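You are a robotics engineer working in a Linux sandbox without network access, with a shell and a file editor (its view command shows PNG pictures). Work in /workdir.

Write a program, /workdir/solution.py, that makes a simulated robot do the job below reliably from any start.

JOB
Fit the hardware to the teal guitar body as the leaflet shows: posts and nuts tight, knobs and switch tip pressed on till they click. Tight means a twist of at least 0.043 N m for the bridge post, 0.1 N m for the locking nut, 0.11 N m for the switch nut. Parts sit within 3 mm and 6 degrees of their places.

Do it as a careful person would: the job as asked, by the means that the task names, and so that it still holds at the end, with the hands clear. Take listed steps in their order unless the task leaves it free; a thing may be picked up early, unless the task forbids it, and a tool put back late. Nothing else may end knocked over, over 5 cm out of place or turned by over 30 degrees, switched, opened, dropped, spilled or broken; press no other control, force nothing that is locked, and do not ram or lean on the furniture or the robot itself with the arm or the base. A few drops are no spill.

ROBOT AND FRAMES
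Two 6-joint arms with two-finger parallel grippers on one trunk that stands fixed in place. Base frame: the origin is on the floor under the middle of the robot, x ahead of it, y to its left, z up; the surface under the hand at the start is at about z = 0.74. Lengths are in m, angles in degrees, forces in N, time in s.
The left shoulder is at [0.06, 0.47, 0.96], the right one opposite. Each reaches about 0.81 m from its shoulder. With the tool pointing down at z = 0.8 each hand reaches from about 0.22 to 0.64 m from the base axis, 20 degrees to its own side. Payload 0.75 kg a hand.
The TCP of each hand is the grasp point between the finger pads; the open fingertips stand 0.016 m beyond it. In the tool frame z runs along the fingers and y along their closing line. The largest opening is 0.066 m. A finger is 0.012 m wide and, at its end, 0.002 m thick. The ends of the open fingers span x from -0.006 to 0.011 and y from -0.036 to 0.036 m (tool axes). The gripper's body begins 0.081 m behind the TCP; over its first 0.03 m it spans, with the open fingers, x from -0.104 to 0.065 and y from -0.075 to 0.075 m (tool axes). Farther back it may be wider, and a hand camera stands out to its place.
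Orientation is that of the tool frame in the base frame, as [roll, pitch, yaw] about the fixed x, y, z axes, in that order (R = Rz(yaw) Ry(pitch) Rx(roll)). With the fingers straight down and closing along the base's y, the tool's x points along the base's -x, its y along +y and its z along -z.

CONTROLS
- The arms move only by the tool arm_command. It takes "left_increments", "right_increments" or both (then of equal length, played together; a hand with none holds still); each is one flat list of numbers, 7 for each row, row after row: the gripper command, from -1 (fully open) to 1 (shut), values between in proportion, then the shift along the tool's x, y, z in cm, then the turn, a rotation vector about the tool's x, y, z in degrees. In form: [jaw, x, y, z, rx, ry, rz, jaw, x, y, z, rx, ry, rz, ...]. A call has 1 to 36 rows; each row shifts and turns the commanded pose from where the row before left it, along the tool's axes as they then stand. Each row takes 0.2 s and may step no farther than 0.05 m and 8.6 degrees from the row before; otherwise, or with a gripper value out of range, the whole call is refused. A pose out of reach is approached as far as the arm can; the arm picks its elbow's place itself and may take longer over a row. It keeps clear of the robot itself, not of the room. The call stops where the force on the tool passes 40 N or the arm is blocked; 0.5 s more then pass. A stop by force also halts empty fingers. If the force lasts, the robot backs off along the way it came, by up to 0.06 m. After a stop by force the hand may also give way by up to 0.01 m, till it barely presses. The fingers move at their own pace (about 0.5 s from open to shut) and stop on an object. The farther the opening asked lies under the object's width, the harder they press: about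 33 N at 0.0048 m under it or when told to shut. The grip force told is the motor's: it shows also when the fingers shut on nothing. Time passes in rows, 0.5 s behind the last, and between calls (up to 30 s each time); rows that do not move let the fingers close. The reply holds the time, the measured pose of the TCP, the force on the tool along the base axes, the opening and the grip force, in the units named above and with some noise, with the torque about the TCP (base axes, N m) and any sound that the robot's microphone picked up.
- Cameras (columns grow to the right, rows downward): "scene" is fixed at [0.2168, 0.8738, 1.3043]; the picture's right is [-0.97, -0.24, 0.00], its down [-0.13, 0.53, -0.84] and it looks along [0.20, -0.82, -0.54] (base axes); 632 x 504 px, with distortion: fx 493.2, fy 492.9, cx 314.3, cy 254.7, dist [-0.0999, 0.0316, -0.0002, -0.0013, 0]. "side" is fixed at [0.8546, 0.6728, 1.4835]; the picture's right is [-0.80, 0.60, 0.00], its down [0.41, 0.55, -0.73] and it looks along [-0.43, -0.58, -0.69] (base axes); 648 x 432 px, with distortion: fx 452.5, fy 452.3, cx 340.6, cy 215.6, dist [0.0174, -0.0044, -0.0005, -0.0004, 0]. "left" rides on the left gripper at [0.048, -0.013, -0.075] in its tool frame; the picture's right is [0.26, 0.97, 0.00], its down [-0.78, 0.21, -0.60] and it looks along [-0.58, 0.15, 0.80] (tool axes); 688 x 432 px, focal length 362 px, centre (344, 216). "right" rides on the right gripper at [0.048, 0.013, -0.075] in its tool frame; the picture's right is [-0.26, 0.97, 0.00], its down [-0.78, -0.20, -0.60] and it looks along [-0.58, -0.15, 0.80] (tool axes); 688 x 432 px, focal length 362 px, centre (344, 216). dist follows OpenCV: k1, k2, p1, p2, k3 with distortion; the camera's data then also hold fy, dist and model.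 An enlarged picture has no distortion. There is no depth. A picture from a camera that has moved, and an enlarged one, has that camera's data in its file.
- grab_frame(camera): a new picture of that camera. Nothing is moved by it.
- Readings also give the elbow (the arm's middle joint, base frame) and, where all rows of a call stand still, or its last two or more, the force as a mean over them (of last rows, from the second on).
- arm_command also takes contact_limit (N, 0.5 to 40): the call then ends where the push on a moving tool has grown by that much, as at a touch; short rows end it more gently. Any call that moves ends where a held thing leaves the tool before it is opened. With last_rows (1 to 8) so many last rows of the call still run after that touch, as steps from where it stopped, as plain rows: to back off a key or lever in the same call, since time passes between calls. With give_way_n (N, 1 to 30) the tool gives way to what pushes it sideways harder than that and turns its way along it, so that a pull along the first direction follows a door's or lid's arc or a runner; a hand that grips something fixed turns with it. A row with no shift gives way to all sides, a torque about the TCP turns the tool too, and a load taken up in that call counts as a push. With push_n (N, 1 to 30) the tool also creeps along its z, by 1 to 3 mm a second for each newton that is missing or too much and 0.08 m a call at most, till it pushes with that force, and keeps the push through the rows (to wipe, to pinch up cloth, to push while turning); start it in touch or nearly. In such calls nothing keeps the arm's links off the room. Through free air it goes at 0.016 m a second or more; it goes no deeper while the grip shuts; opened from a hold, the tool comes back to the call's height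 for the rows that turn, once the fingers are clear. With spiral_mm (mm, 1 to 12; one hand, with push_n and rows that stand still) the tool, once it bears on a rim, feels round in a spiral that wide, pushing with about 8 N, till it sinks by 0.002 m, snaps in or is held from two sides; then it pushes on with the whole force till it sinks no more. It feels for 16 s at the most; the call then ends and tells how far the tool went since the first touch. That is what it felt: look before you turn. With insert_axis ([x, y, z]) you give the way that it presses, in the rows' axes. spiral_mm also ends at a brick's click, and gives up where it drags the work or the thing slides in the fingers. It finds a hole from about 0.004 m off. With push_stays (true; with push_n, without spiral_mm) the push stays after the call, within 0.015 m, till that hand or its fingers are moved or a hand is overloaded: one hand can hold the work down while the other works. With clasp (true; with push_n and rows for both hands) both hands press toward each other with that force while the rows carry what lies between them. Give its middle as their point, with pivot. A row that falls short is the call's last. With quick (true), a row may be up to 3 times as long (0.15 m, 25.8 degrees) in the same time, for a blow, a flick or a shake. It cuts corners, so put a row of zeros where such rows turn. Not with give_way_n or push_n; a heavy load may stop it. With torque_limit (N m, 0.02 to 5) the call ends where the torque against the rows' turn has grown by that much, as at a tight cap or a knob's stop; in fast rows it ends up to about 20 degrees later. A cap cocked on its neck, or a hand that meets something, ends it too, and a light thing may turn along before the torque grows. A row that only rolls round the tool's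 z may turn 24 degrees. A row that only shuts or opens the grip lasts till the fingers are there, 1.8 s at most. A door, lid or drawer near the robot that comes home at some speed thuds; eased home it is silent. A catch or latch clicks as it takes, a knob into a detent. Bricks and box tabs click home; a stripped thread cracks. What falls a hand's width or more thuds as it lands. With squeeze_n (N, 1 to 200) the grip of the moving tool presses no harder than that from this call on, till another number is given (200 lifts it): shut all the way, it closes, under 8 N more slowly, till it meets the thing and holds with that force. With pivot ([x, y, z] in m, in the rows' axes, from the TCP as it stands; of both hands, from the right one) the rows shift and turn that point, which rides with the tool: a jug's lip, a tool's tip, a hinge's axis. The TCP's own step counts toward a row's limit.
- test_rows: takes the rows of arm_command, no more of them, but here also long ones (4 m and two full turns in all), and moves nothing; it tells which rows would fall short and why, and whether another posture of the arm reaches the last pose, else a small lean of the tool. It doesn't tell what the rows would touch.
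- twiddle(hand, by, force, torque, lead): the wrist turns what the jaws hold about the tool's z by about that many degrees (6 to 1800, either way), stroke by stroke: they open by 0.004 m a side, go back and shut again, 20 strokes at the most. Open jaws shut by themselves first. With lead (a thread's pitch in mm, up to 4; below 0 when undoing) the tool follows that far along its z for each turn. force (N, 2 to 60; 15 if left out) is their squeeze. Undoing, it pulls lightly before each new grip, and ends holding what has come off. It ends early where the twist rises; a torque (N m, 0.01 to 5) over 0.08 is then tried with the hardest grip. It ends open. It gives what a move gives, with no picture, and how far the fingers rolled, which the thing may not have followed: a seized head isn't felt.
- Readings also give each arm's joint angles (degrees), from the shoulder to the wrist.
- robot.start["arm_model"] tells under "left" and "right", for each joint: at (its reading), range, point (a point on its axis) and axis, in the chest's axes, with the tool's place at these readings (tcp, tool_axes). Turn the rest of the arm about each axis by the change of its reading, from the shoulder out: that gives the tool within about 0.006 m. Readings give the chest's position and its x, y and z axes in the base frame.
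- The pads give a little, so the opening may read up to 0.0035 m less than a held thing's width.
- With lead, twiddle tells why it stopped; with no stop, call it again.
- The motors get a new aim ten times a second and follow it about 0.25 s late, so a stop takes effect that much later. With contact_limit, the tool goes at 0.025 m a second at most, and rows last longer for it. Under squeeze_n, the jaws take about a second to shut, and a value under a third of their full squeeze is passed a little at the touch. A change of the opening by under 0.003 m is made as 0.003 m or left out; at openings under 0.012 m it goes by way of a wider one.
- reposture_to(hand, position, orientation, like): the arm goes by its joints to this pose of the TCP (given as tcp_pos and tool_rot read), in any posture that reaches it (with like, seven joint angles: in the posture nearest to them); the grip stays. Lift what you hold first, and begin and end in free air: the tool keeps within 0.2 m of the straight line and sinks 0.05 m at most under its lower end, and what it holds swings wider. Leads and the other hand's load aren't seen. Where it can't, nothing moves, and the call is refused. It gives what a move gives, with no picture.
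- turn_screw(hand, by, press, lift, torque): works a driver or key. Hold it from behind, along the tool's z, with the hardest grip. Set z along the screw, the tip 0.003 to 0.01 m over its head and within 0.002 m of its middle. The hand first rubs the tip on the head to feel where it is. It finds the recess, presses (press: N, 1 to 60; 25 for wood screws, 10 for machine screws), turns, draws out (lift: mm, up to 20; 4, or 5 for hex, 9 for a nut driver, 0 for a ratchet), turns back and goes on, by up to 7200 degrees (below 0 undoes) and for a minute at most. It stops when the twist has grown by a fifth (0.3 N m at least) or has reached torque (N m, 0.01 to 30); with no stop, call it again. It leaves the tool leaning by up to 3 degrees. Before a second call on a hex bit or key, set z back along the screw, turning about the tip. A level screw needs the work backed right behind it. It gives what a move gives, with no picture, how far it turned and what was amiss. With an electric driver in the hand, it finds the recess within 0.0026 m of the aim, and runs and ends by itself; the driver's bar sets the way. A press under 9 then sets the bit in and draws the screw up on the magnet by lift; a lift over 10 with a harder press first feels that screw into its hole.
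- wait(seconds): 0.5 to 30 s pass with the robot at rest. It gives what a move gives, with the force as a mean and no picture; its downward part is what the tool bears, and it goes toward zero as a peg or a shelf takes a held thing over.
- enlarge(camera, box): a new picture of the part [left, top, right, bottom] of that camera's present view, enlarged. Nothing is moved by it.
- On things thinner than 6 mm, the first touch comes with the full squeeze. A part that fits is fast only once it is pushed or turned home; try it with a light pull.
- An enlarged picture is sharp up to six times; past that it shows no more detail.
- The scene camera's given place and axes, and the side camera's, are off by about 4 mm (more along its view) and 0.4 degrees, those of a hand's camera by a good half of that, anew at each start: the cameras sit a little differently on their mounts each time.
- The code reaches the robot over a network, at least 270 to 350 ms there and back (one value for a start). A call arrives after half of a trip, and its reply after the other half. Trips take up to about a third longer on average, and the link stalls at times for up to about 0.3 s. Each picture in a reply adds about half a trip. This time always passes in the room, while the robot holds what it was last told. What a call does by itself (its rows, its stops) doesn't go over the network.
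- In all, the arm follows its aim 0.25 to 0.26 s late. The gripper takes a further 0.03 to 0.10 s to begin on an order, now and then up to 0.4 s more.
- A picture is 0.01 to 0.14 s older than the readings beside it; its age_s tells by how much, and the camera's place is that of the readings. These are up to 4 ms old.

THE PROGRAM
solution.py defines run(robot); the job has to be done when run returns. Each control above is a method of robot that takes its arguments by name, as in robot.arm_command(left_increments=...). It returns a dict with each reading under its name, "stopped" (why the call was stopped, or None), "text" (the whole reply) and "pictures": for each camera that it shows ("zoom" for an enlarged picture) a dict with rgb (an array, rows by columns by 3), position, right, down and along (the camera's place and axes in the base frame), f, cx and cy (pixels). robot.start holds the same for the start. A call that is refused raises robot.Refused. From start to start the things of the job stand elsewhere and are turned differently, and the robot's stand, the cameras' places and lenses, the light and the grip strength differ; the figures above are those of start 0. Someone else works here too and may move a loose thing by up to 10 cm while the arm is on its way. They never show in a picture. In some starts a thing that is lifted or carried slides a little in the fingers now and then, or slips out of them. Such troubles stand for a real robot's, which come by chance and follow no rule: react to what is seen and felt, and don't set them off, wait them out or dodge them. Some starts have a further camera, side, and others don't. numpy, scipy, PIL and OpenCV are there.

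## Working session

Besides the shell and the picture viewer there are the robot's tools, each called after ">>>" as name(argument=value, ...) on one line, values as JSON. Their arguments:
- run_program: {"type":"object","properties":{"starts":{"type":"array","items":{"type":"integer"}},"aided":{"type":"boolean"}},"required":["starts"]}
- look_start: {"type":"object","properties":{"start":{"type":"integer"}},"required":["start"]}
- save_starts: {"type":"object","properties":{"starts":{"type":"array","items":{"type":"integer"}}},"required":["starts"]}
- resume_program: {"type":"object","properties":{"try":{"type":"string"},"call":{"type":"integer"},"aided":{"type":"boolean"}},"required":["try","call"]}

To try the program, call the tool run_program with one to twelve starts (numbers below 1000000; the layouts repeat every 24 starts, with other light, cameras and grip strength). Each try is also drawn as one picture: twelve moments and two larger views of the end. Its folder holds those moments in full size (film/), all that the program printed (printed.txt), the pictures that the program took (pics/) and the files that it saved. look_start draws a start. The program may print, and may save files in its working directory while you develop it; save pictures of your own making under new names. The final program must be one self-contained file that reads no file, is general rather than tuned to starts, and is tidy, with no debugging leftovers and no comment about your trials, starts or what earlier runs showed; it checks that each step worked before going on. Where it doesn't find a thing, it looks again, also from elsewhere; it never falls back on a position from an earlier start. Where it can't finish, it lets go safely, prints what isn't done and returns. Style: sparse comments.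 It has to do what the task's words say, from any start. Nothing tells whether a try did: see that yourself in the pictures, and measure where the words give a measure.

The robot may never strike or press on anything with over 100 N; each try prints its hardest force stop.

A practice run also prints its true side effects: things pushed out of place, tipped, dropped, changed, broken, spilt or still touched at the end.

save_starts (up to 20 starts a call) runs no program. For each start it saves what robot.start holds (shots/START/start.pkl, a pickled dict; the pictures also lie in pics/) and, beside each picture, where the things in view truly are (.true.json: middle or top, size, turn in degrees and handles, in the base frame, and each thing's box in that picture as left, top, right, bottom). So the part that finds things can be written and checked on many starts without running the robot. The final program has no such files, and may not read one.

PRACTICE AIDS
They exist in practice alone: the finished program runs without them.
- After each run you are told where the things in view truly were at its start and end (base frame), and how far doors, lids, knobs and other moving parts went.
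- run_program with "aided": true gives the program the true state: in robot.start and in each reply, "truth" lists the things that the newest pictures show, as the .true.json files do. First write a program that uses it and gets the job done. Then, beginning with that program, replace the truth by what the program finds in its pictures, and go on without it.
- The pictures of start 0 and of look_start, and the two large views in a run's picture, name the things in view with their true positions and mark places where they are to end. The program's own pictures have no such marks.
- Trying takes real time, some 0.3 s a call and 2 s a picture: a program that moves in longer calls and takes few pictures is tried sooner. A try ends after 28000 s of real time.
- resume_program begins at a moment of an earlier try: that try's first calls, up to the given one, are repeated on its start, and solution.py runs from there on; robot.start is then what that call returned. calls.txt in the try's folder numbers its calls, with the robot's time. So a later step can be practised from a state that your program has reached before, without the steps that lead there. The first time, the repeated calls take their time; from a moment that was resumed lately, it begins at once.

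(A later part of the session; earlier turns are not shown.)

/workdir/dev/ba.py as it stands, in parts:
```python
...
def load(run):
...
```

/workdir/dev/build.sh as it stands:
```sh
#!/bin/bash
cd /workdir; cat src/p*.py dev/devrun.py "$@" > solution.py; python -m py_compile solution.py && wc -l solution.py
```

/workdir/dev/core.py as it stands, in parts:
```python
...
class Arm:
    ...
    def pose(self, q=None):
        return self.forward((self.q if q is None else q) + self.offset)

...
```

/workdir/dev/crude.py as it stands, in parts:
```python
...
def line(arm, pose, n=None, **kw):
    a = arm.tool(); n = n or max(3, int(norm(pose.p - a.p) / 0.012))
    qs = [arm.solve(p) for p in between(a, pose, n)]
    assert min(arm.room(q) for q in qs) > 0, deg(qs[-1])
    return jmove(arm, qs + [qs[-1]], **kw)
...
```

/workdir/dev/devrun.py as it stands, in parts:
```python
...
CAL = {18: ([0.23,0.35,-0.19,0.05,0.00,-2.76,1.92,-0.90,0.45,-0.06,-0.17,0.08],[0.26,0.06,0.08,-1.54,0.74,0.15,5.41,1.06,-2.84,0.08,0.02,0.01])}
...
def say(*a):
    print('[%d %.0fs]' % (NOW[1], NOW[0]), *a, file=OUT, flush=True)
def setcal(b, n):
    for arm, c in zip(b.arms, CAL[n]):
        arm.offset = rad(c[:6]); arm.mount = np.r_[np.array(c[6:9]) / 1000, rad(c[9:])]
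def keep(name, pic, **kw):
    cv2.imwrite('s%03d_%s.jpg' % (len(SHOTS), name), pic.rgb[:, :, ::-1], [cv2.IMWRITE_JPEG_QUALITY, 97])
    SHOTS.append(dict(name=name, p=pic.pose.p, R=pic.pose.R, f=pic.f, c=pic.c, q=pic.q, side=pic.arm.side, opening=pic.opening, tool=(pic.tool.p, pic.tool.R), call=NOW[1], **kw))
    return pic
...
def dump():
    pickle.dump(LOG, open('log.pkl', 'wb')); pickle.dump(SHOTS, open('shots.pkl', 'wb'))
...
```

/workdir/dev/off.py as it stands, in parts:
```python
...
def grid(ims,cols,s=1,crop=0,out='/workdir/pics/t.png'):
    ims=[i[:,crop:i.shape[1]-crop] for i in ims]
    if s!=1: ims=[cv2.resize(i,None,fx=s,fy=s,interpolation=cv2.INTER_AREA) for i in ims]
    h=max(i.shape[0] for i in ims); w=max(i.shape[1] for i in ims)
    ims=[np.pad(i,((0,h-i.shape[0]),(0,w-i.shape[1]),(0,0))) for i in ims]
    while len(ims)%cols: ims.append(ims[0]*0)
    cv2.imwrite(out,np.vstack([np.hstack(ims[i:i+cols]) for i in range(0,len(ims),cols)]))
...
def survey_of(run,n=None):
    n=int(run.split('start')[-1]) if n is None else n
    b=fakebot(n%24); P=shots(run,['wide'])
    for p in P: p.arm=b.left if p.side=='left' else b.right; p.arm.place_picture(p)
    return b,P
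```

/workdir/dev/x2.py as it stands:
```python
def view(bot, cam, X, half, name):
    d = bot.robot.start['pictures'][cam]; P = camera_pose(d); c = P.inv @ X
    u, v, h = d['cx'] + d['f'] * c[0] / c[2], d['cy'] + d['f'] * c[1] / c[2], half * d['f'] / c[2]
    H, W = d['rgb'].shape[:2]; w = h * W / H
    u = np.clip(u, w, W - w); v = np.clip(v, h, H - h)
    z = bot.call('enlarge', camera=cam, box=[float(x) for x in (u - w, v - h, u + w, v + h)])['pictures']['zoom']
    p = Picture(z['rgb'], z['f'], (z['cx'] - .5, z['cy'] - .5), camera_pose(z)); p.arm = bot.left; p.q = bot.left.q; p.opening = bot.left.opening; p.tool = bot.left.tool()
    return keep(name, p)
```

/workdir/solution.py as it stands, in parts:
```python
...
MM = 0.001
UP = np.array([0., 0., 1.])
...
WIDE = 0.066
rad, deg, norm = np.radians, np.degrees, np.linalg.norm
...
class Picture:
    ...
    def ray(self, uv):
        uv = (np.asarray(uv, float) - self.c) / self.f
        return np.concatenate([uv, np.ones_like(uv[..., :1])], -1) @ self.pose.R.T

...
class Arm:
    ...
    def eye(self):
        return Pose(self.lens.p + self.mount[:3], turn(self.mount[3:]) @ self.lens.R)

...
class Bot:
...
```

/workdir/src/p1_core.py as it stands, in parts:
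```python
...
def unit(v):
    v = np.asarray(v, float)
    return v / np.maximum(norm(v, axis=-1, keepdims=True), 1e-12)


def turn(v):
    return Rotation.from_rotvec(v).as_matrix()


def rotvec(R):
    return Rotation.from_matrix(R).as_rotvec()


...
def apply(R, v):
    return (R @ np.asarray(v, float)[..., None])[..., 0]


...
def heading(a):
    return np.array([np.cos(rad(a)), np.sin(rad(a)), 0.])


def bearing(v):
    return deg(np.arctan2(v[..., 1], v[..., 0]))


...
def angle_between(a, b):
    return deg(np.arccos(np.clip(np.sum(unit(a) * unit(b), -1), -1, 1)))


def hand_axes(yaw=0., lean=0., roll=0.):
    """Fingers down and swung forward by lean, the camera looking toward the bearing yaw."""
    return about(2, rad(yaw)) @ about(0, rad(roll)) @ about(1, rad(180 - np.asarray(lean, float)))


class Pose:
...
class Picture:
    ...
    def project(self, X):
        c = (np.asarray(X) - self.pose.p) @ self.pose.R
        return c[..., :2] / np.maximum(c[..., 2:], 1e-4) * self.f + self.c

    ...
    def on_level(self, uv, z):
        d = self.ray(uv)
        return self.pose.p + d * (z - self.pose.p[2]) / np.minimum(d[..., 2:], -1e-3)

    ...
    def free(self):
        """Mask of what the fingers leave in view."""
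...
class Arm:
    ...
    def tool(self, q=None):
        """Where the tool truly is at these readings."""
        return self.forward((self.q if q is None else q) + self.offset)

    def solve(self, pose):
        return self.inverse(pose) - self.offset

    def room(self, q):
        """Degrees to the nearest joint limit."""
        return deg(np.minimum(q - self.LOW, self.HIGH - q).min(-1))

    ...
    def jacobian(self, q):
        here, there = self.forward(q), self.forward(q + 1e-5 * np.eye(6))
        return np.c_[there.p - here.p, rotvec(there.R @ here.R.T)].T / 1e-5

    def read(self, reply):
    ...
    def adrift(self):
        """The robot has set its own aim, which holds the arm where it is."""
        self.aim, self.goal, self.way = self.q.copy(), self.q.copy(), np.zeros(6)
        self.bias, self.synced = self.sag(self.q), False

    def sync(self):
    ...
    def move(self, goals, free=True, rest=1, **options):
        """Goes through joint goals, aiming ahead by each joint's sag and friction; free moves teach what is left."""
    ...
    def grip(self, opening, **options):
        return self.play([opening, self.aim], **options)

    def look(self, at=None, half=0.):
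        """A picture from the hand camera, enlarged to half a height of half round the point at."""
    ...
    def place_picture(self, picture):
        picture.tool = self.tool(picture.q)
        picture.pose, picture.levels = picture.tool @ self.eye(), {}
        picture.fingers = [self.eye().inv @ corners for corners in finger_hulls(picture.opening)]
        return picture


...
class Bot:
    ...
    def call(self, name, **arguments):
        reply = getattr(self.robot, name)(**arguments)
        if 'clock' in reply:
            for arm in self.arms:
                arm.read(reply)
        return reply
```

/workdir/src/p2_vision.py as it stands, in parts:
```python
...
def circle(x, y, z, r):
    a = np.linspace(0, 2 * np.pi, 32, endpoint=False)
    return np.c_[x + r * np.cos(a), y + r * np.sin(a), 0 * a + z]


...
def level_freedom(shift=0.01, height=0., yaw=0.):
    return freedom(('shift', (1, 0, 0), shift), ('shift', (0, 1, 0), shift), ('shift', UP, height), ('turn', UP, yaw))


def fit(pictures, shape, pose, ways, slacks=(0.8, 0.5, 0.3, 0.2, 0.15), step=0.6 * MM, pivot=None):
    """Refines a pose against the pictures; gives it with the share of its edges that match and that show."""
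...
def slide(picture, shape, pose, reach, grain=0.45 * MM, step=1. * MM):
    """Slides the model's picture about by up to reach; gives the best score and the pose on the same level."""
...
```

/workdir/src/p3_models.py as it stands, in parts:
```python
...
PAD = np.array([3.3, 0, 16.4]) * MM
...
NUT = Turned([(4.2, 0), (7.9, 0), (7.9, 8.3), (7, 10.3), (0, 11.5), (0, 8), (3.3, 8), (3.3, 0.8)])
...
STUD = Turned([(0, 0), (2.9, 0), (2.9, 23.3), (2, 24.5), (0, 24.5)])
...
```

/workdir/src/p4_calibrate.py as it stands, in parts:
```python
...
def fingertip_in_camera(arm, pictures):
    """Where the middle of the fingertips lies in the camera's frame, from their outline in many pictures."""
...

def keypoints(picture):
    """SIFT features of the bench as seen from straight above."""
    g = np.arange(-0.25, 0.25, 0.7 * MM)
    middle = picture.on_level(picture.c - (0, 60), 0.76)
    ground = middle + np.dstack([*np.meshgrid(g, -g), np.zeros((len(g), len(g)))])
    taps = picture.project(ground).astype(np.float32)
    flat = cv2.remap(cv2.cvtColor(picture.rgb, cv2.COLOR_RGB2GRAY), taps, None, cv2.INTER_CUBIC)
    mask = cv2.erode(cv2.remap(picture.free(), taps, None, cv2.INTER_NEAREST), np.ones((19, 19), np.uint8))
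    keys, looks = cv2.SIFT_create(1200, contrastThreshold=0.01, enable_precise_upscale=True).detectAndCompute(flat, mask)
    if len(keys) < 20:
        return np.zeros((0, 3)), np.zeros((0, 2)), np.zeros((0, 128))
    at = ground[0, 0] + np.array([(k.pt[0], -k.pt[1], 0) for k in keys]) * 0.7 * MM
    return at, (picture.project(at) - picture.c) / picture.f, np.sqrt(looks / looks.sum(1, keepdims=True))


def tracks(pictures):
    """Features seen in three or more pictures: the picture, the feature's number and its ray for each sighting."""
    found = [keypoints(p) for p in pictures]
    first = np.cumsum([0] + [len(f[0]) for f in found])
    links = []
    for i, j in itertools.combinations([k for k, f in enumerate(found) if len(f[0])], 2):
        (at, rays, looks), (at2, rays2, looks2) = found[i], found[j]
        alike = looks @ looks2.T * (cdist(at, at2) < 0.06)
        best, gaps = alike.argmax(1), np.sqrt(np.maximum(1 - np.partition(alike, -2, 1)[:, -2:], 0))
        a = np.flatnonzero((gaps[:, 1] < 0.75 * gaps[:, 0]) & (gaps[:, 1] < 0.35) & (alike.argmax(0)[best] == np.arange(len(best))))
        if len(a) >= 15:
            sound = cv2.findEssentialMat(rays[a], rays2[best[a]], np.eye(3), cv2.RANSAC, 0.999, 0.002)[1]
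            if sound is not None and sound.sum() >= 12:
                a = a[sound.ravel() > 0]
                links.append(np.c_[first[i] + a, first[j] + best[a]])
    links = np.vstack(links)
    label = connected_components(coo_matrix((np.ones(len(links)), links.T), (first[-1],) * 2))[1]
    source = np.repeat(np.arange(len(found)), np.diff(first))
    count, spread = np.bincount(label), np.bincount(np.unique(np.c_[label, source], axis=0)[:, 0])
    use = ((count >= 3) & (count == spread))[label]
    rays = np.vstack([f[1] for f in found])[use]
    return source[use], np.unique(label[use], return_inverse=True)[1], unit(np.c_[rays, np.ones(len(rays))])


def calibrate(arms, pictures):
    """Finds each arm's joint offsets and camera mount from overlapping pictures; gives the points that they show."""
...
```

View /workdir/pics/t.png

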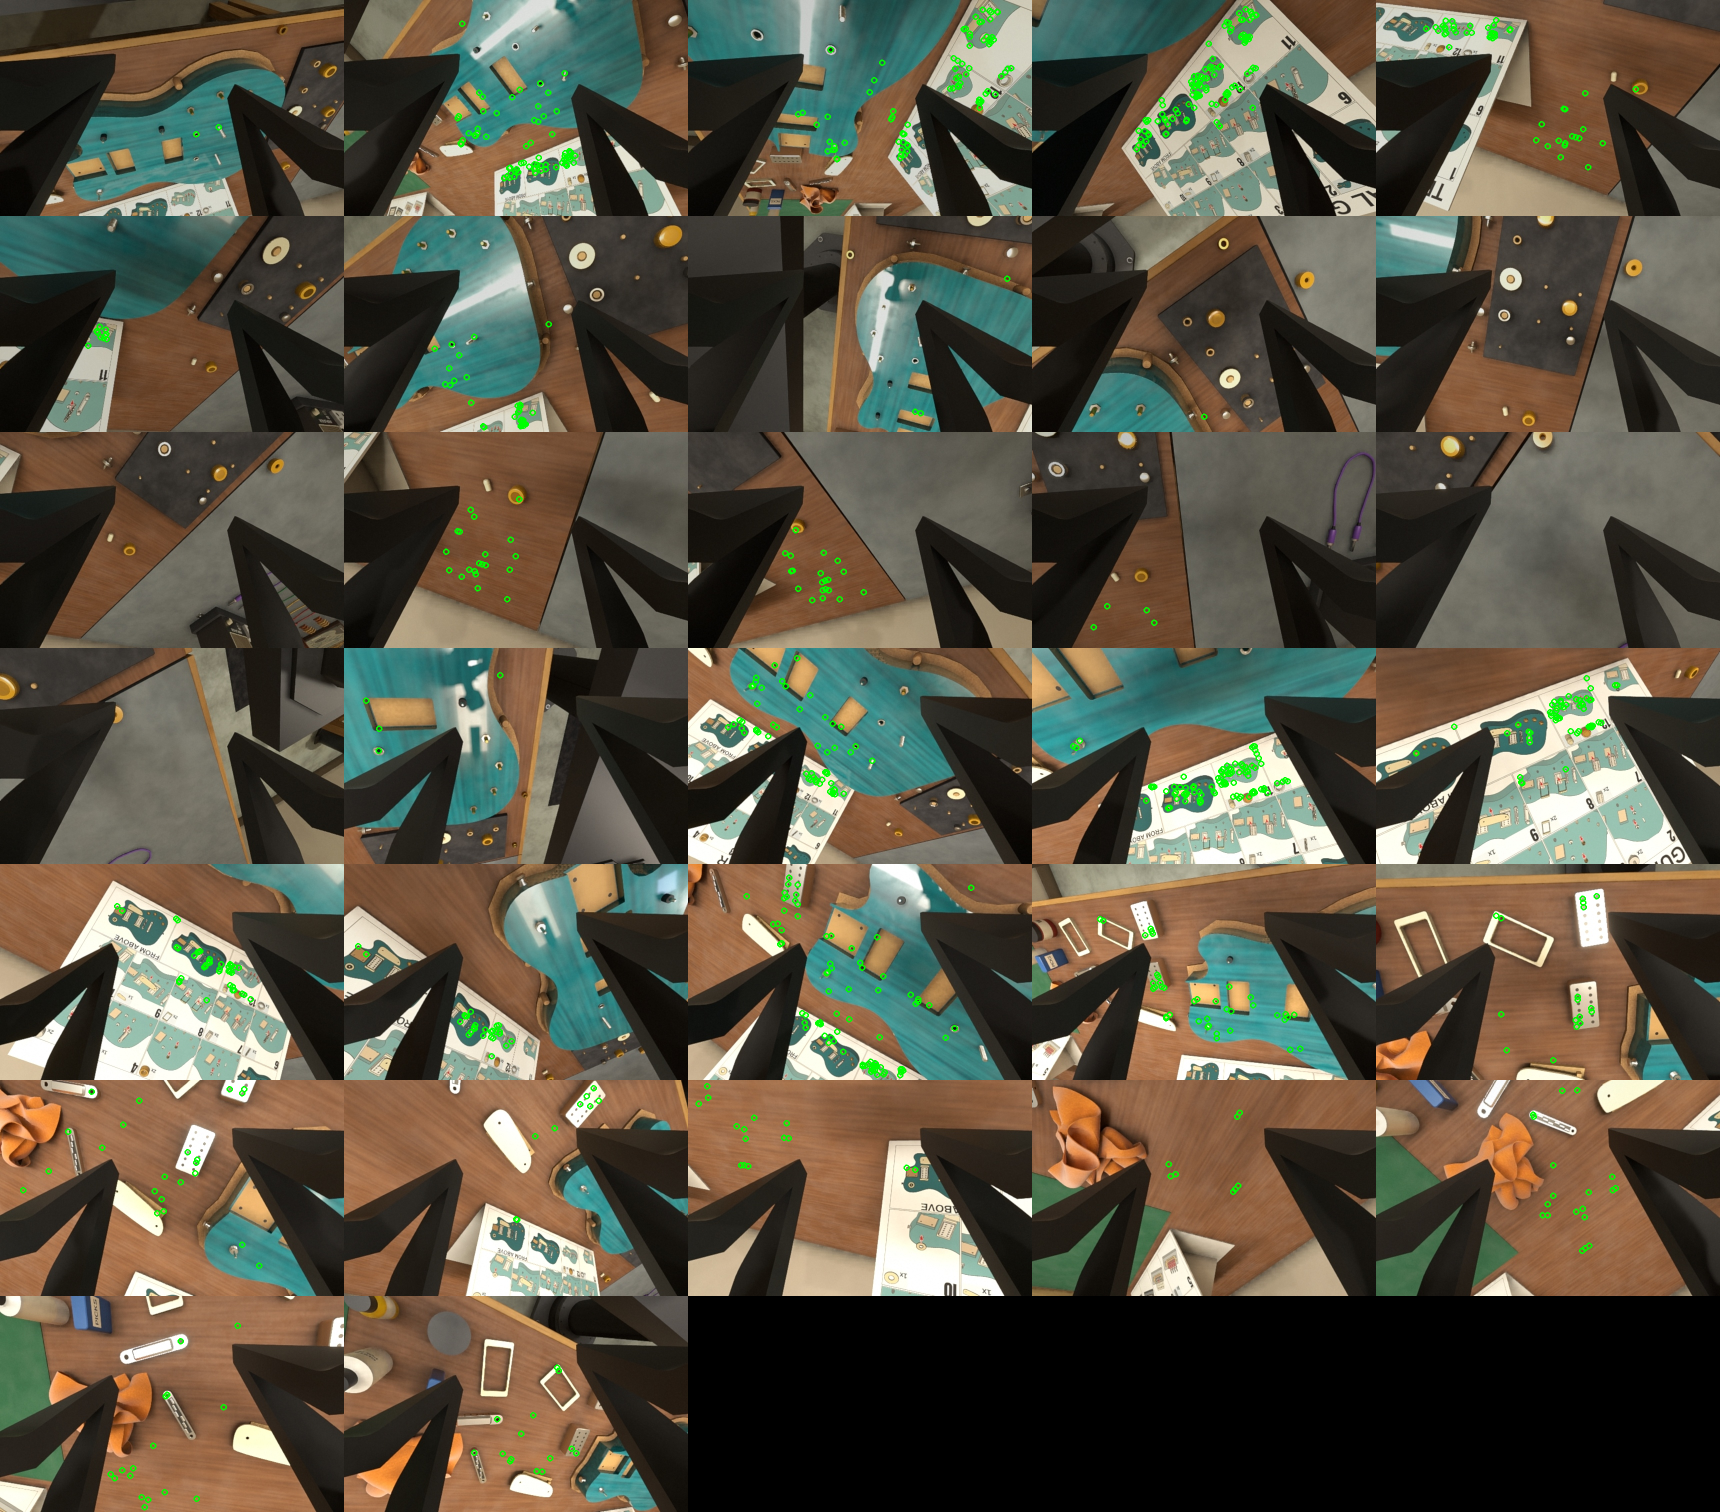

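```bash
cd /workdir; python - <<'E'
s=open('src/p4_calibrate.py').read()
a=s.index("def keypoints(picture):")
s=s[:a]+'''def keypoints(picture):
    mask = cv2.erode(picture.free(), np.ones((15, 15), np.uint8))
    sift = cv2.SIFT_create(1000, contrastThreshold=0.015, enable_precise_upscale=True)
    keys, looks = sift.detectAndCompute(cv2.cvtColor(picture.rgb, cv2.COLOR_RGB2GRAY), mask)
    if len(keys) < 20:
        return None
    uv = np.array([k.pt for k in keys])
    return picture.on_level(uv, 0.77), uv, np.sqrt(looks / looks.sum(1, keepdims=True))


def feature_sightings(pictures):
    """Pairs of (picture, pixel) that show the same SIFT feature."""
    found = {i: f for i, f in enumerate(map(keypoints, pictures)) if f}
    for i, j in itertools.combinations(found, 2):
        (at, uv, looks), (at2, uv2, looks2) = found[i], found[j]
        alike = looks @ looks2.T * (cdist(at, at2) < 0.1)
        best, gaps = alike.argmax(1), np.sqrt(np.maximum(1 - np.partition(alike, -2, 1)[:, -2:], 0))
        a = np.flatnonzero((gaps[:, 1] < 0.75 * gaps[:, 0]) & (gaps[:, 1] < 0.33) & (alike.argmax(0)[best] == np.arange(len(best))))
        if len(a) >= 12:
            f, c = pictures[i].f, pictures[i].c
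            sound = cv2.findEssentialMat((uv[a] - c) / f, (uv2[best[a]] - c) / f, np.eye(3), cv2.RANSAC, 0.999, 0.8 / f)[1]
            if sound is not None and sound.sum() >= 10:
                yield from ([(i, uv[k]), (j, uv2[best[k]])] for k in a[sound.ravel() > 0][:40])


class Chart:
    """A grid on a level over the bench; rows run along x and columns along y."""

    def __init__(self, z, cell, low=(0.15, -0.8), high=(0.9, 0.7)):
        self.z, self.cell, self.low = z, cell, np.array(low)
        self.shape = tuple(np.round((np.array(high) - low) / cell).astype(int))

    def point(self, index):
        xy = self.low + np.asarray(index) * self.cell
        return np.concatenate([xy, np.full_like(xy[..., :1], self.z)], -1)

    def index(self, X):
        return (np.asarray(X)[..., :2] - self.low) / self.cell

    def warp(self, picture, image, smooth=True):
        K = np.array([[picture.f, 0, picture.c[0]], [0, picture.f, picture.c[1]], [0, 0, 1]])
        frame = np.c_[(0, self.cell, 0), (self.cell, 0, 0), self.point((0, 0)) - picture.pose.p]
        flags = (cv2.INTER_LINEAR if smooth else cv2.INTER_NEAREST) | cv2.WARP_INVERSE_MAP
        return cv2.warpPerspective(image, K @ picture.pose.R.T @ frame, self.shape[::-1], flags=flags)

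    def shown(self, picture, slant=55):
        """Mask of the cells that the picture shows, no farther than slant from straight down."""
        v, u = np.indices(picture.rgb.shape[:2])
        steep = picture.free() & (angle_between(picture.ray(np.dstack([u, v])), -UP) < slant)
        near = np.zeros(self.shape, np.uint8)
        cv2.circle(near, self.index(picture.pose.p)[::-1].astype(int), int(1.5 * (picture.pose.p[2] - self.z) / self.cell), 1, -1)
        return self.warp(picture, steep, False) & near


def patch_sightings(pictures, z, reach):
    """Lists of (picture, pixel) that show the same patch of a level surface."""
    chart, half = Chart(z, 0.8 * MM), 20
    flats, shown = [], []
    for picture in pictures:
        grey = np.log(chart.warp(picture, picture.rgb.mean(2, dtype=np.float32)) + 20)
        flats.append((cv2.GaussianBlur(grey, (0, 0), 0.9) - cv2.GaussianBlur(grey, (0, 0), 4)).clip(-0.06, 0.06).astype(np.float16))
        shown.append(cv2.erode(chart.shown(picture), np.ones((2 * half + 15,) * 2, np.uint8))[::half, ::half])
    for cell in np.argwhere(np.sum(shown, 0) >= 3):
        at = cell * half
        if min(*at, *(chart.shape - at)) <= half + reach:
            continue
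        views = sorted((i for i, s in enumerate(shown) if s[tuple(cell)]), key=lambda i: norm(pictures[i].pose.p - chart.point(at)))
        cut = lambda i, r: flats[i][at[0] - r:at[0] + r + 1, at[1] - r:at[1] + r + 1].astype(np.float32)
        track = [(views[0], pictures[views[0]].project(chart.point(at)))]
        for i in views[1:]:
            score = cv2.matchTemplate(cut(i, half + reach), cut(views[0], half), cv2.TM_CCOEFF_NORMED)
            r, c = np.unravel_index(score.argmax(), score.shape)
            if score[r, c] > 0.55 and 0 < min(r, c) and max(r, c) < 2 * reach:
                s = score[r - 1:r + 2, c - 1:c + 2]
                cross = (s[0, 0] + s[2, 2] - s[0, 2] - s[2, 0]) / 4
                curve = -np.array([[s[0, 1] + s[2, 1] - 2 * s[1, 1], cross], [cross, s[1, 0] + s[1, 2] - 2 * s[1, 1]]])
                if np.linalg.eigvalsh(curve)[0] > 0.03:
                    peak = (r, c) + np.linalg.solve(curve, [s[2, 1] - s[0, 1], s[1, 2] - s[1, 0]]) / 2
                    track.append((i, pictures[i].project(chart.point(at + peak - reach))))
        if len(track) >= 3:
            yield track


def adjust(arms, pictures, tracks, tips, leeways):
    """Fits each arm's joint offsets and camera mount so that the rays of each track meet; gives the sound points."""
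    point, source, uv = (np.array(a) for a in zip(*[(n, *sighting) for n, track in enumerate(tracks) for sighting in track]))
    rays = unit(np.c_[(uv - pictures[0].c) / pictures[0].f, np.ones(len(uv))])
    own = [np.array([p.arm is arm for p in pictures]) for arm in arms]
    readings = np.array([p.q for p in pictures])
    scale = np.r_[rad([0.5, 0.7, 0.7, 2.5, 2.5, 2.5]), [3 * MM] * 3, rad([0.3] * 3)]
    total = coo_matrix((np.ones(len(point)), (point, np.arange(len(point))))).tocsr()

    def misses(x):
        places, axes, prior = np.zeros((len(pictures), 3)), np.zeros((len(pictures), 3, 3)), [x]
        for arm, mine, values, (tip, match) in zip(arms, own, x.reshape(-1, 12) * scale, tips):
            arm.offset, arm.mount = values[:6], values[6:]
            eyes = arm.tool(readings[mine]) @ arm.eye()
            places[mine], axes[mine] = eyes.p, eyes.R
            prior.append((arm.eye().inv @ PAD - tip) / (0.1 * MM) * (match > 0.5))
        d = apply(axes[source], rays)
        M = (np.eye(3) - d[:, :, None] * d[:, None]) * trust[:, None, None] ** 2
        A = (total @ M.reshape(-1, 9)).reshape(-1, 3, 3) + 1e-9 * np.eye(3)
        X = np.linalg.solve(A, (total @ apply(M, places[source]))[..., None])[..., 0]
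        return np.cross(unit(X[point] - places[source]), d) * pictures[0].f, np.concatenate(prior), X

    def residual(x):
        e, prior, X = misses(x)
        return np.r_[(e * trust[:, None]).ravel() / 1.5, prior, (X[bench, 2] - X[bench, 2].sum() / max(bench.sum(), 1)) / (5 * MM)]

    x, trust = np.concatenate([np.r_[arm.offset, arm.mount] / scale for arm in arms]), np.ones(len(point))
    for leeway in leeways:
        e, _, X = misses(x)
        trust = 1 / (1 + (norm(e, axis=1) / leeway) ** 2) ** 0.75
        good = total @ (trust > 0.6) >= 3
        bench = good & (abs(X[:, 2] - commonest(X[good, 2], 0.74, 0.008)) < 2.5 * MM) & (leeway < 1)
        r = residual(x)
        J = np.array([residual(x + 1e-3 * way) - r for way in np.eye(len(x))]).T / 1e-3
        x = x - np.linalg.lstsq(J, r, rcond=None)[0]
    X = misses(x)[2]
    for picture in pictures:
        picture.arm.place_picture(picture)
    return X[good]


def calibrate(arms, pictures):
    tips = [fingertip_in_camera(arm, [p for p in pictures if p.arm is arm]) for arm in arms]
    features = list(feature_sightings(pictures))
    adjust(arms, pictures, features, tips, (20, 10, 5, 3, 2, 1, 1))
    for reach in (14, 7):
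        patches = [track for z in (0.743, 0.789) for track in patch_sightings(pictures, z, reach)]
        points = adjust(arms, pictures, features[::3] + patches, tips, (3, 1.5, 0.8, 0.6, 0.6))
    return points


def commonest(values, near, within):
    """The mode of the values round near."""
    levels = near + np.arange(-within, within, 0.1 * MM)
    return levels[np.exp(-0.5 * ((values[:, None] - levels) / (0.6 * MM)) ** 2).sum(0).argmax()]
'''
open('src/p4_calibrate.py','w').write(s)
E
cat > /tmp/a.py <<'E'
exec(open('/workdir/dev/off.py').read())
for run in sys.argv[1:]:
    b,P=survey_of(run); t=time.time()
    X=calibrate(b.arms,P)
    z=commonest(X[:,2],.74,.008); m=abs(X[:,2]-z)<.003
    print(run[5:],len(X),m.sum(),'%.0fs'%(time.time()-t),'table %.1f mat %.1f top %.1f'%tuple(commonest(X[:,2],z,w)/MM for z,w in((.74,.008),(.75,.004),(.789,.01))),'sd %.1f'%(X[m,2].std()/MM))
    for a in b.arms:
        print('  ',deg(a.offset),a.mount[:3]/MM,deg(a.mount[3:]))
    pickle.dump(([np.r_[a.offset,a.mount] for a in b.arms],X),open(run+'/cal.pkl','wb'))
E
python /tmp/a.py runs/013_start{18,4,0} > /tmp/o1 & python /tmp/a.py runs/013_start{1,5,8} > /tmp/o2; wait; cat /tmp/o1 /tmp/o2
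```

```text
013_start18 217 114 34s table 736.9 mat 746.0 top 787.7 sd 0.5
   [ 0.11  0.21  0.01  0.03 -0.2  -2.75] [ 1.73 -1.08  0.67] [-0.12 -0.01  0.04]
   [ 0.37  0.41 -0.39 -1.58  0.84  0.09] [ 5.38  0.98 -1.92] [ 0.08 -0.13  0.02]
013_start4 70 27 32s table 738.2 mat 747.8 top 788.8 sd 0.7
   [-0.76  0.18 -0.33  3.4  -1.66 -2.32] [-0.6  -0.92  2.1 ] [-0.05  0.43  0.05]
   [-0.13  0.16 -0.06 -1.68  0.06  0.19] [-2.64 -2.2   1.53] [-0.26  0.27  0.  ]
013_start0 87 48 31s table 747.9 mat 748.6 top 791.0 sd 1.2
   [ 0.67 -0.15 -0.35 -0.77 -1.31 -3.35] [-3.69  0.52  2.87] [ 0.15 -0.02  0.06]
   [-1.3  -0.1  -0.58  1.81  1.97 -0.84] [ 2.28 -0.27  4.5 ] [ 0.17  0.08 -0.  ]
013_start1 187 128 30s table 740.3 mat 748.7 top 790.8 sd 0.9
   [-0.42  0.11 -0.4  -0.69  0.67 -4.06] [-2.96  2.05  2.52] [0.15 0.18 0.08]
   [-1.07  0.12 -0.92  4.36 -0.57 -0.48] [ 3.13  1.7  -0.66] [ 0.03  0.1  -0.01]
013_start5 127 41 32s table 744.5 mat 749.4 top 787.2 sd 0.9
   [-0.3   0.3  -0.51  2.97 -1.28 -0.58] [ 1.41 -0.78  0.48] [-0.17 -0.04  0.01]
   [ 0.83  0.27  0.12 -4.73  0.58 -2.23] [-2.81 -0.15  0.67] [ 0.02 -0.01 -0.04]
013_start8 265 183 29s table 738.7 mat 746.2 top 787.1 sd 0.4
   [-0.05  0.12 -0.12  1.45 -0.02  0.68] [-2.66  0.16 -1.36] [-0.22  0.2  -0.  ]
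   [-1.74  0.21 -0.31  2.72  3.27 -1.24] [ 0.23 -0.81 -1.57] [-0.04 -0.   -0.01]
```

```bash
cd /workdir; cat >> dev/off.py <<'E'
def calibrated(run):
    b,P=survey_of(run)
    for a,c in zip(b.arms,pickle.load(open(run+'/cal.pkl','rb'))[0]): a.offset,a.mount=c[:6],c[6:]
    for p in P: p.arm.place_picture(p)
    return b,P
def mosaic(P,z,cell=.001,slant=45,**k):
    ch=Chart(z,cell,**k); A=np.array([np.where(ch.shown(p,slant)[...,None]>0,ch.warp(p,p.rgb),np.nan) for p in P],np.float16)
    import warnings; warnings.simplefilter('ignore')
    out=np.zeros(A.shape[1:],np.uint8)
    for i in range(0,len(out),50): out[i:i+50]=np.nan_to_num(np.nanmedian(A[:,i:i+50].astype(np.float32),0))
    return ch,out
def topview(ch,im,step=.05):
    im=np.ascontiguousarray(im[::-1,::-1,::-1]); H,W=im.shape[:2]
    for x in np.arange(.0,1,step):
        r=int(H-1-(x-ch.low[0])/ch.cell); cv2.line(im,(0,r),(12,r),(0,255,0)); cv2.putText(im,'%.2f'%x,(14,r+4),0,.4,(0,255,0))
    for y in np.arange(-.8,.8,step):
        c=int(W-1-(y-ch.low[1])/ch.cell); cv2.line(im,(c,0),(c,12),(0,255,0)); cv2.putText(im,'%.2f'%y,(c-14,24),0,.35,(0,255,0))
    return im
E
cat > /tmp/b.py <<'E'
exec(open('/workdir/dev/off.py').read())
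ims=[]
for n in (18,4,1,8,5,0):
    b,P=calibrated(f'runs/013_start{n}')
    ch,m=mosaic(P,.745,.0016,low=(.05,-.85),high=(.9,.7)); ims.append(topview(ch,m,.1))
grid(ims,2)
E
python /tmp/b.py
```

```text
(no output)
```

View /workdir/pics/t.png

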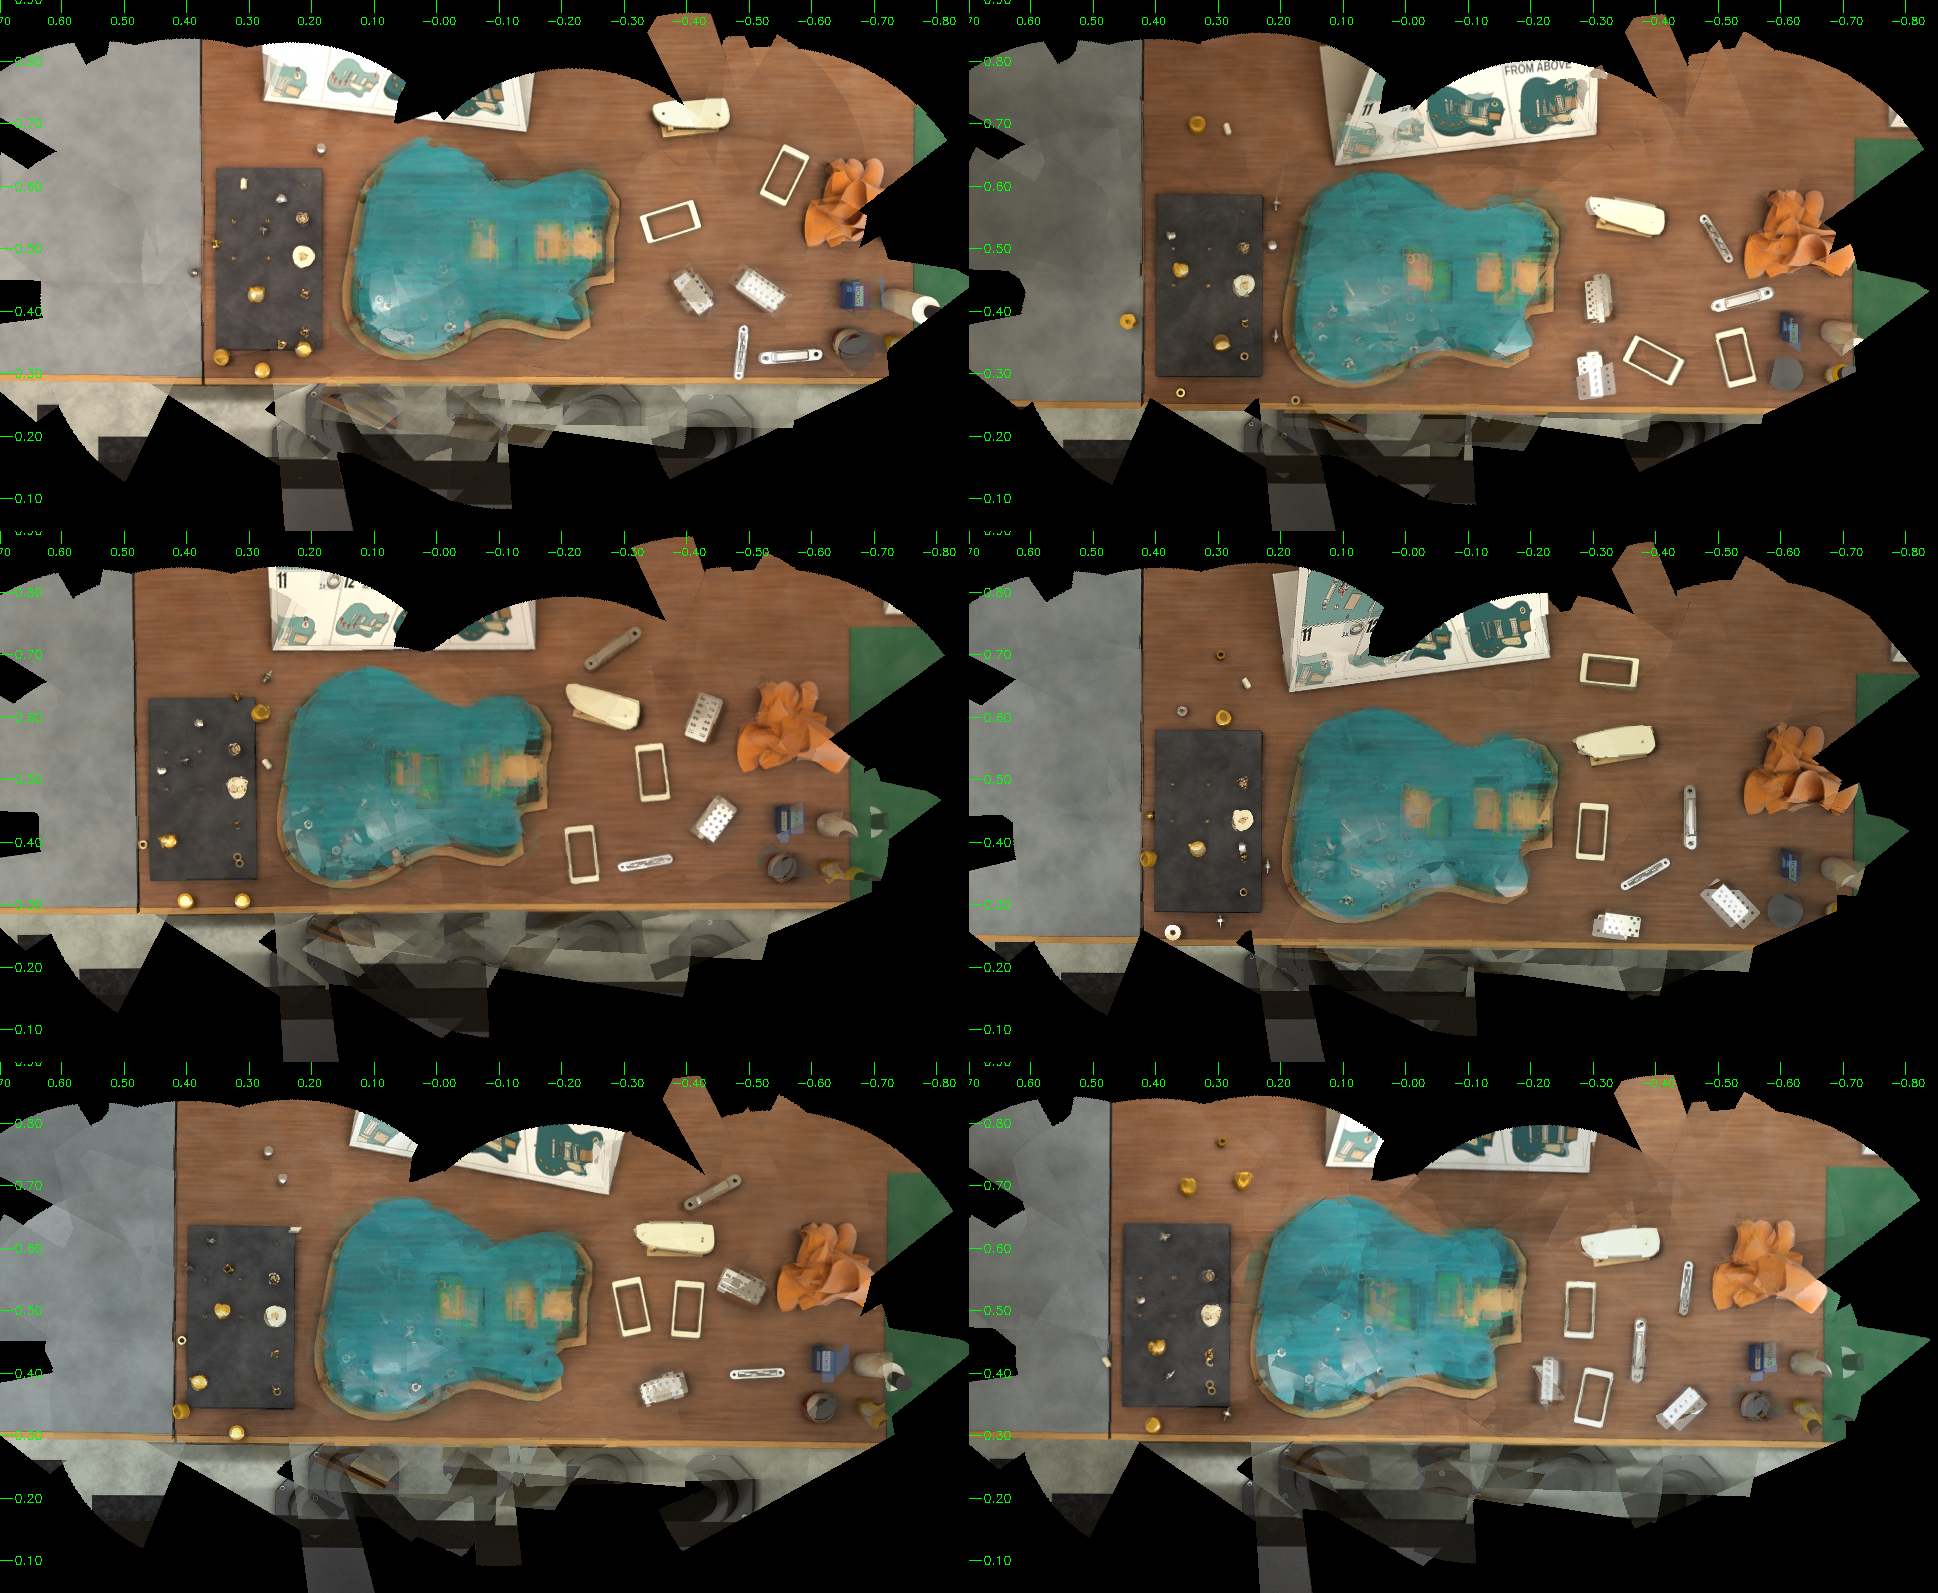

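```bash
cd /workdir; python dev/fiterr.py x runs/007_start4 runs/007_start2 | grep -v '^ *$'
```

```text
runs/007_start4 x rms [ 0.76  0.42  0.71  0.07  0.16  0.06] mad [ 0.32  0.36  0.44  0.05  0.08  0.06] gauge [ 1.89 -4.20  0.11] [-0.70 -0.05 -0.06] -0.0002
  off [-0.70 -0.01 -0.29  3.29 -1.33 -2.31] cam [-0.21 -0.88  0.16] [ 0.06  0.31  0.07]
  off [ 0.09 -0.13  0.14 -1.77 -0.03  0.25] cam [-2.36 -1.69  0.76] [-0.11  0.26  0.01]
runs/007_start2 x rms [ 0.81  0.89  0.79  0.17  0.14  0.10] mad [ 0.56  0.92  0.65  0.14  0.10  0.09] gauge [-4.30  3.11 -2.03] [ 0.01  0.66  0.00] -0.0101
  off [-0.12 -0.04 -0.05 -0.16  2.61 -0.14] cam [-4.95 -1.55  2.53] [-0.14  0.03  0.03]
  off [ 1.07  0.32 -0.31 -2.22  1.20  1.42] cam [-0.46  3.97  2.63] [ 0.20 -0.17  0.01]
```

```bash
cd /workdir; cat > dev/crude.py <<'E'
CAL[4] = ([-0.70,-0.01,-0.29,3.33,-1.45,-2.31,-0.6,-0.9,2.1,0.03,0.35,0.06],[0.09,-0.13,0.14,-1.72,0.0,0.22,-2.6,-2.2,1.5,-0.18,0.26,0.0])
CAL[18] = ([0.23,0.35,-0.19,0.05,0.00,-2.76,1.8,-1.0,0.6,-0.08,-0.1,0.06],[0.26,0.06,0.08,-1.54,0.74,0.15,5.4,1.0,-1.9,0.08,0.0,0.01])
PARK = rad([5, -10, 95, 0, 85, 0])
def between(a, b, n):
    w = rotvec(b.R @ a.R.T)
    return [Pose(a.p + (b.p - a.p) * t, turn(w * t) @ a.R) for t in np.arange(1, n + 1) / n]
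def line(arm, pose, n=None, **kw):
    a = arm.tool(arm.goal); n = n or max(3, int(norm(pose.p - a.p) / 0.012))
    qs = [arm.solve(p) for p in between(a, pose, n)]
    assert min(arm.room(q) for q in qs) > 0, deg(qs[-1])
    return arm.move(qs, **kw)
def travel(arm, pose, z=0.88):
    arm.sync()
    q = arm.solve(pose) if isinstance(pose, Pose) else pose; assert arm.room(q) > 0, deg(q)
    up = lambda q: q - np.eye(6)[1] * max(0, z - arm.tool(q).p[2]) / norm((arm.tool(q).p - arm.shoulder)[:2])
    return arm.move([up(arm.q), up(q), q], rest=2)
def err(arm, pose):
    t = arm.tool(); return np.r_[(t.p - pose.p) / MM, deg(rotvec(t.R @ pose.R.T))]
def fine(arm, pose, tol=0.5):
    for i in range(5):
        e = err(arm, pose)
        if norm(e[:2]) < tol: break
        J = arm.jacobian(arm.q)[:2][:, 3:5]
        dq = np.zeros(6); dq[3:5] = -np.linalg.solve(J, e[:2] * MM)
        arm.move([arm.q + dq])
        say('  fine', e[:3], '->', err(arm, pose)[:3], deg(dq[3:5]))
def view_q(arm, X, distance, azimuth=None, slant=20, ray=(0, -.35, 1), low=0.825):
    yaw, lean, roll = (g.ravel() for g in np.meshgrid(np.arange(-180, 180, 10), np.arange(-30, 61, 7.5), np.arange(-30, 31, 10)))
    R = hand_axes(yaw, lean, roll); spot = arm.eye() @ (unit(ray) * distance)
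    poses = Pose(X - apply(R, spot), R); q = arm.solve(poses)
    d = apply(R, arm.eye().R @ unit(ray))
    want = -UP * np.cos(rad(slant)) + heading(bearing(X - arm.shoulder) + (azimuth or 0)) * np.sin(rad(slant))
    cost = angle_between(d, want) + 0.05 * deg(abs(q[:, 5])) + 1e3 * (arm.room(q) < 3) + 1e3 * (poses.p[:, 2] < low)
    return q[cost.argmin()] if cost.min() < 1e3 else None
def locate(arm, shape, pose, name, half=0.02, reach=0.008, height=0., pics=()):
    pic = keep(name, arm.look(pose.p + UP * shape.height / 2, half))
    s, p = slide(pic, shape, pose, reach)
    if pics:
        p1 = slide(pics[0], shape, pose, reach)[1]; mid = UP * shape.height * .7
        A = np.zeros((3, 3)); b = np.zeros(3)
        for c, x in ((pic.pose.p, p.p + mid), (pics[0].pose.p, p1.p + mid)):
            d = unit(x - c); M = np.eye(3) - np.outer(d, d); A += M; b += M @ c
        p = Pose(np.linalg.solve(A, b) - mid, p.R)
    p, m, v = fit([pic, *pics], shape, p, level_freedom(height=0.003 if pics else height))
    say(name, 'at', p.p / MM, 'slide %.2f match %.2f vis %.2f' % (s, m, v))
    return p
def state(arm, what):
    say(what, 'tcp', arm.tool().p / MM, 'lag', deg(arm.aim - arm.q), 'F', arm.force, 'T', arm.torque, 'open %.1f grip %.1f' % (arm.opening / MM, arm.squeeze))
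def pick(arm, shape, pose, name, yaw, lean=0., clear=0.002, squeeze=15, wide=0.012):
    R = hand_axes(yaw, lean)
    g = lambda p: Pose(p.p + UP * (clear + .005 * abs(np.sin(rad(lean)))) - R @ PAD, R)
    arm.grip(2 * shape.radius + wide)
    travel(arm, view_q(arm, pose.p, 0.15, 90, 25)); first = keep(name + '1', arm.look(pose.p + UP * shape.height / 2, .022))
    travel(arm, g(pose) + UP * 0.03, 0.82)
    pose = locate(arm, shape, pose, name, pics=[first])
    line(arm, g(pose) + UP * 0.012); say('pre', err(arm, g(pose) + UP * .012)); line(arm, g(pose) + UP * .005); fine(arm, g(pose), 1.)
    line(arm, Pose(g(pose).p, arm.tool().R)); say('at', err(arm, g(pose)))
    arm.grip(0., squeeze_n=squeeze); state(arm, 'shut')
    pose = locate(arm, shape, pose, name + '_shut', reach=0.003)
    held = arm.tool().inv @ pose
    say('held', held.p / MM, held.axis)
    line(arm, arm.tool() + UP * 0.04); state(arm, 'lifted')
    keep(name + '_up', arm.look((arm.tool() @ held).p, 0.02))
    return held
def bring(arm, held, shape, seat, name, top, yaw, lean=0.):
    R = hand_axes(yaw, lean)
    g = lambda s, h: Pose(s.p + UP * h - R @ held.p, R)
    travel(arm, view_q(arm, seat.p, 0.16, 90, 25, (0, -.45, 1))); first = keep(name + '1', arm.look(seat.p + UP * shape.height / 2, .025))
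    travel(arm, g(seat, top + 0.035), 0.85)
    seat = locate(arm, shape, seat, name, half=0.025, pics=[first], reach=.012)
    line(arm, g(seat, top + 0.015)); line(arm, g(seat, top + 0.004)); say('over', err(arm, g(seat, top + 0.004)))
    fine(arm, g(seat, top))
    keep(name + '_over', arm.look(seat.p + UP * top, 0.025))
    return seat, g
def press(arm, depth, n, what, **kw):
    for i in range(n):
        r = line(arm, arm.tool(arm.goal) + UP * -depth, 2, free=False, **kw); state(arm, what)
        if r['stopped'] or arm.force[2] > 7: break
E
cat > dev/x1.py <<'E'
def main(robot):
    bot = Bot(robot); L, R = bot.arms
    n = 18 if abs(robot.start['left_tcp_pos'][0] - .2729) < .002 else 4
    setcal(bot, n)
    for arm in bot.arms: travel(arm, PARK)
    if n == 4:
        held = pick(L, NUT, Pose((.512, .379, .75)), 'nut', -10, squeeze=15)
        seat, g = bring(L, held, STUD, Pose((.399, .067, .789)), 'stud', 0.0245, -50)
        press(L, 0.003, 6, 'nut down')
        keep('nut_on', L.look(seat.p + UP * .025, 0.025))
        for i, by in enumerate((180, 360, 720, 720, 1080)):
            r = bot.call('twiddle', hand='left', by=by, force=15, torque=0.12, lead=1.); L.jaw = 1 - 2 * L.opening / WIDE; state(L, 'twiddle'); L.adrift()
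            locate(L, NUT, Pose(L.tool() @ held.p), 'nut_tw', height=.005); view(bot, 'scene', seat.p + UP * .02, .04, 'nut_tw')
        line(L, L.tool() + UP * 0.04, free=False)
        keep('nut_left', L.look(seat.p + UP * .02, 0.025)); view(bot, 'scene', seat.p + UP * .02, .04, 'nut_tw')
        return
    T = lambda *x: np.array(x)
    for arm, name, X, d, half in ((L, 'bush', T(.451, -.027, .79), .14, .012), (L, 'post', T(.525, .274, .758), .13, .015), (L, 'tip', T(.60, .31, .754), .13, .015),
                                 (R, 'switch', T(.566, -.236, .797), .14, .022), (R, 'gpin', T(.411, -.18, .795), .14, .015), (R, 'cav', T(.489, -.17, .785), .18, .05),
                                 (R, 'tail', T(.33, -.564, .748), .2, .056), (R, 'bridge', T(.336, -.485, .748), .2, .05), (R, 'guard', T(.71, -.403, .755), .23, .07),
                                 (R, 'pickup', T(.429, -.407, .76), .2, .05), (R, 'ring', T(.545, -.371, .745), .2, .055)):
        if name == 'switch': travel(L, PARK)
        for az, sl in ((0, 5), (90, 50), (0, 55), (-90, 35)):
            q = view_q(arm, X, d, az, sl, (0, -.25, 1), low=0.83 if X[1] > -.4 else .86)
            if q is None: continue
            travel(arm, q, 0.9); keep(name, arm.look(X, half))
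    X = T(.75, -.08, .79); travel(R, view_q(R, X, .27, 0, 50, (0, -.2, 1), low=.88), .95); keep('leaf', R.look())
    for dy in (0, .1): keep('leaf', R.look(X + (0, dy, 0), .055))
E
dev/build.sh dev/crude.py dev/x2.py dev/x1.py
```

```text
862 solution.py
```

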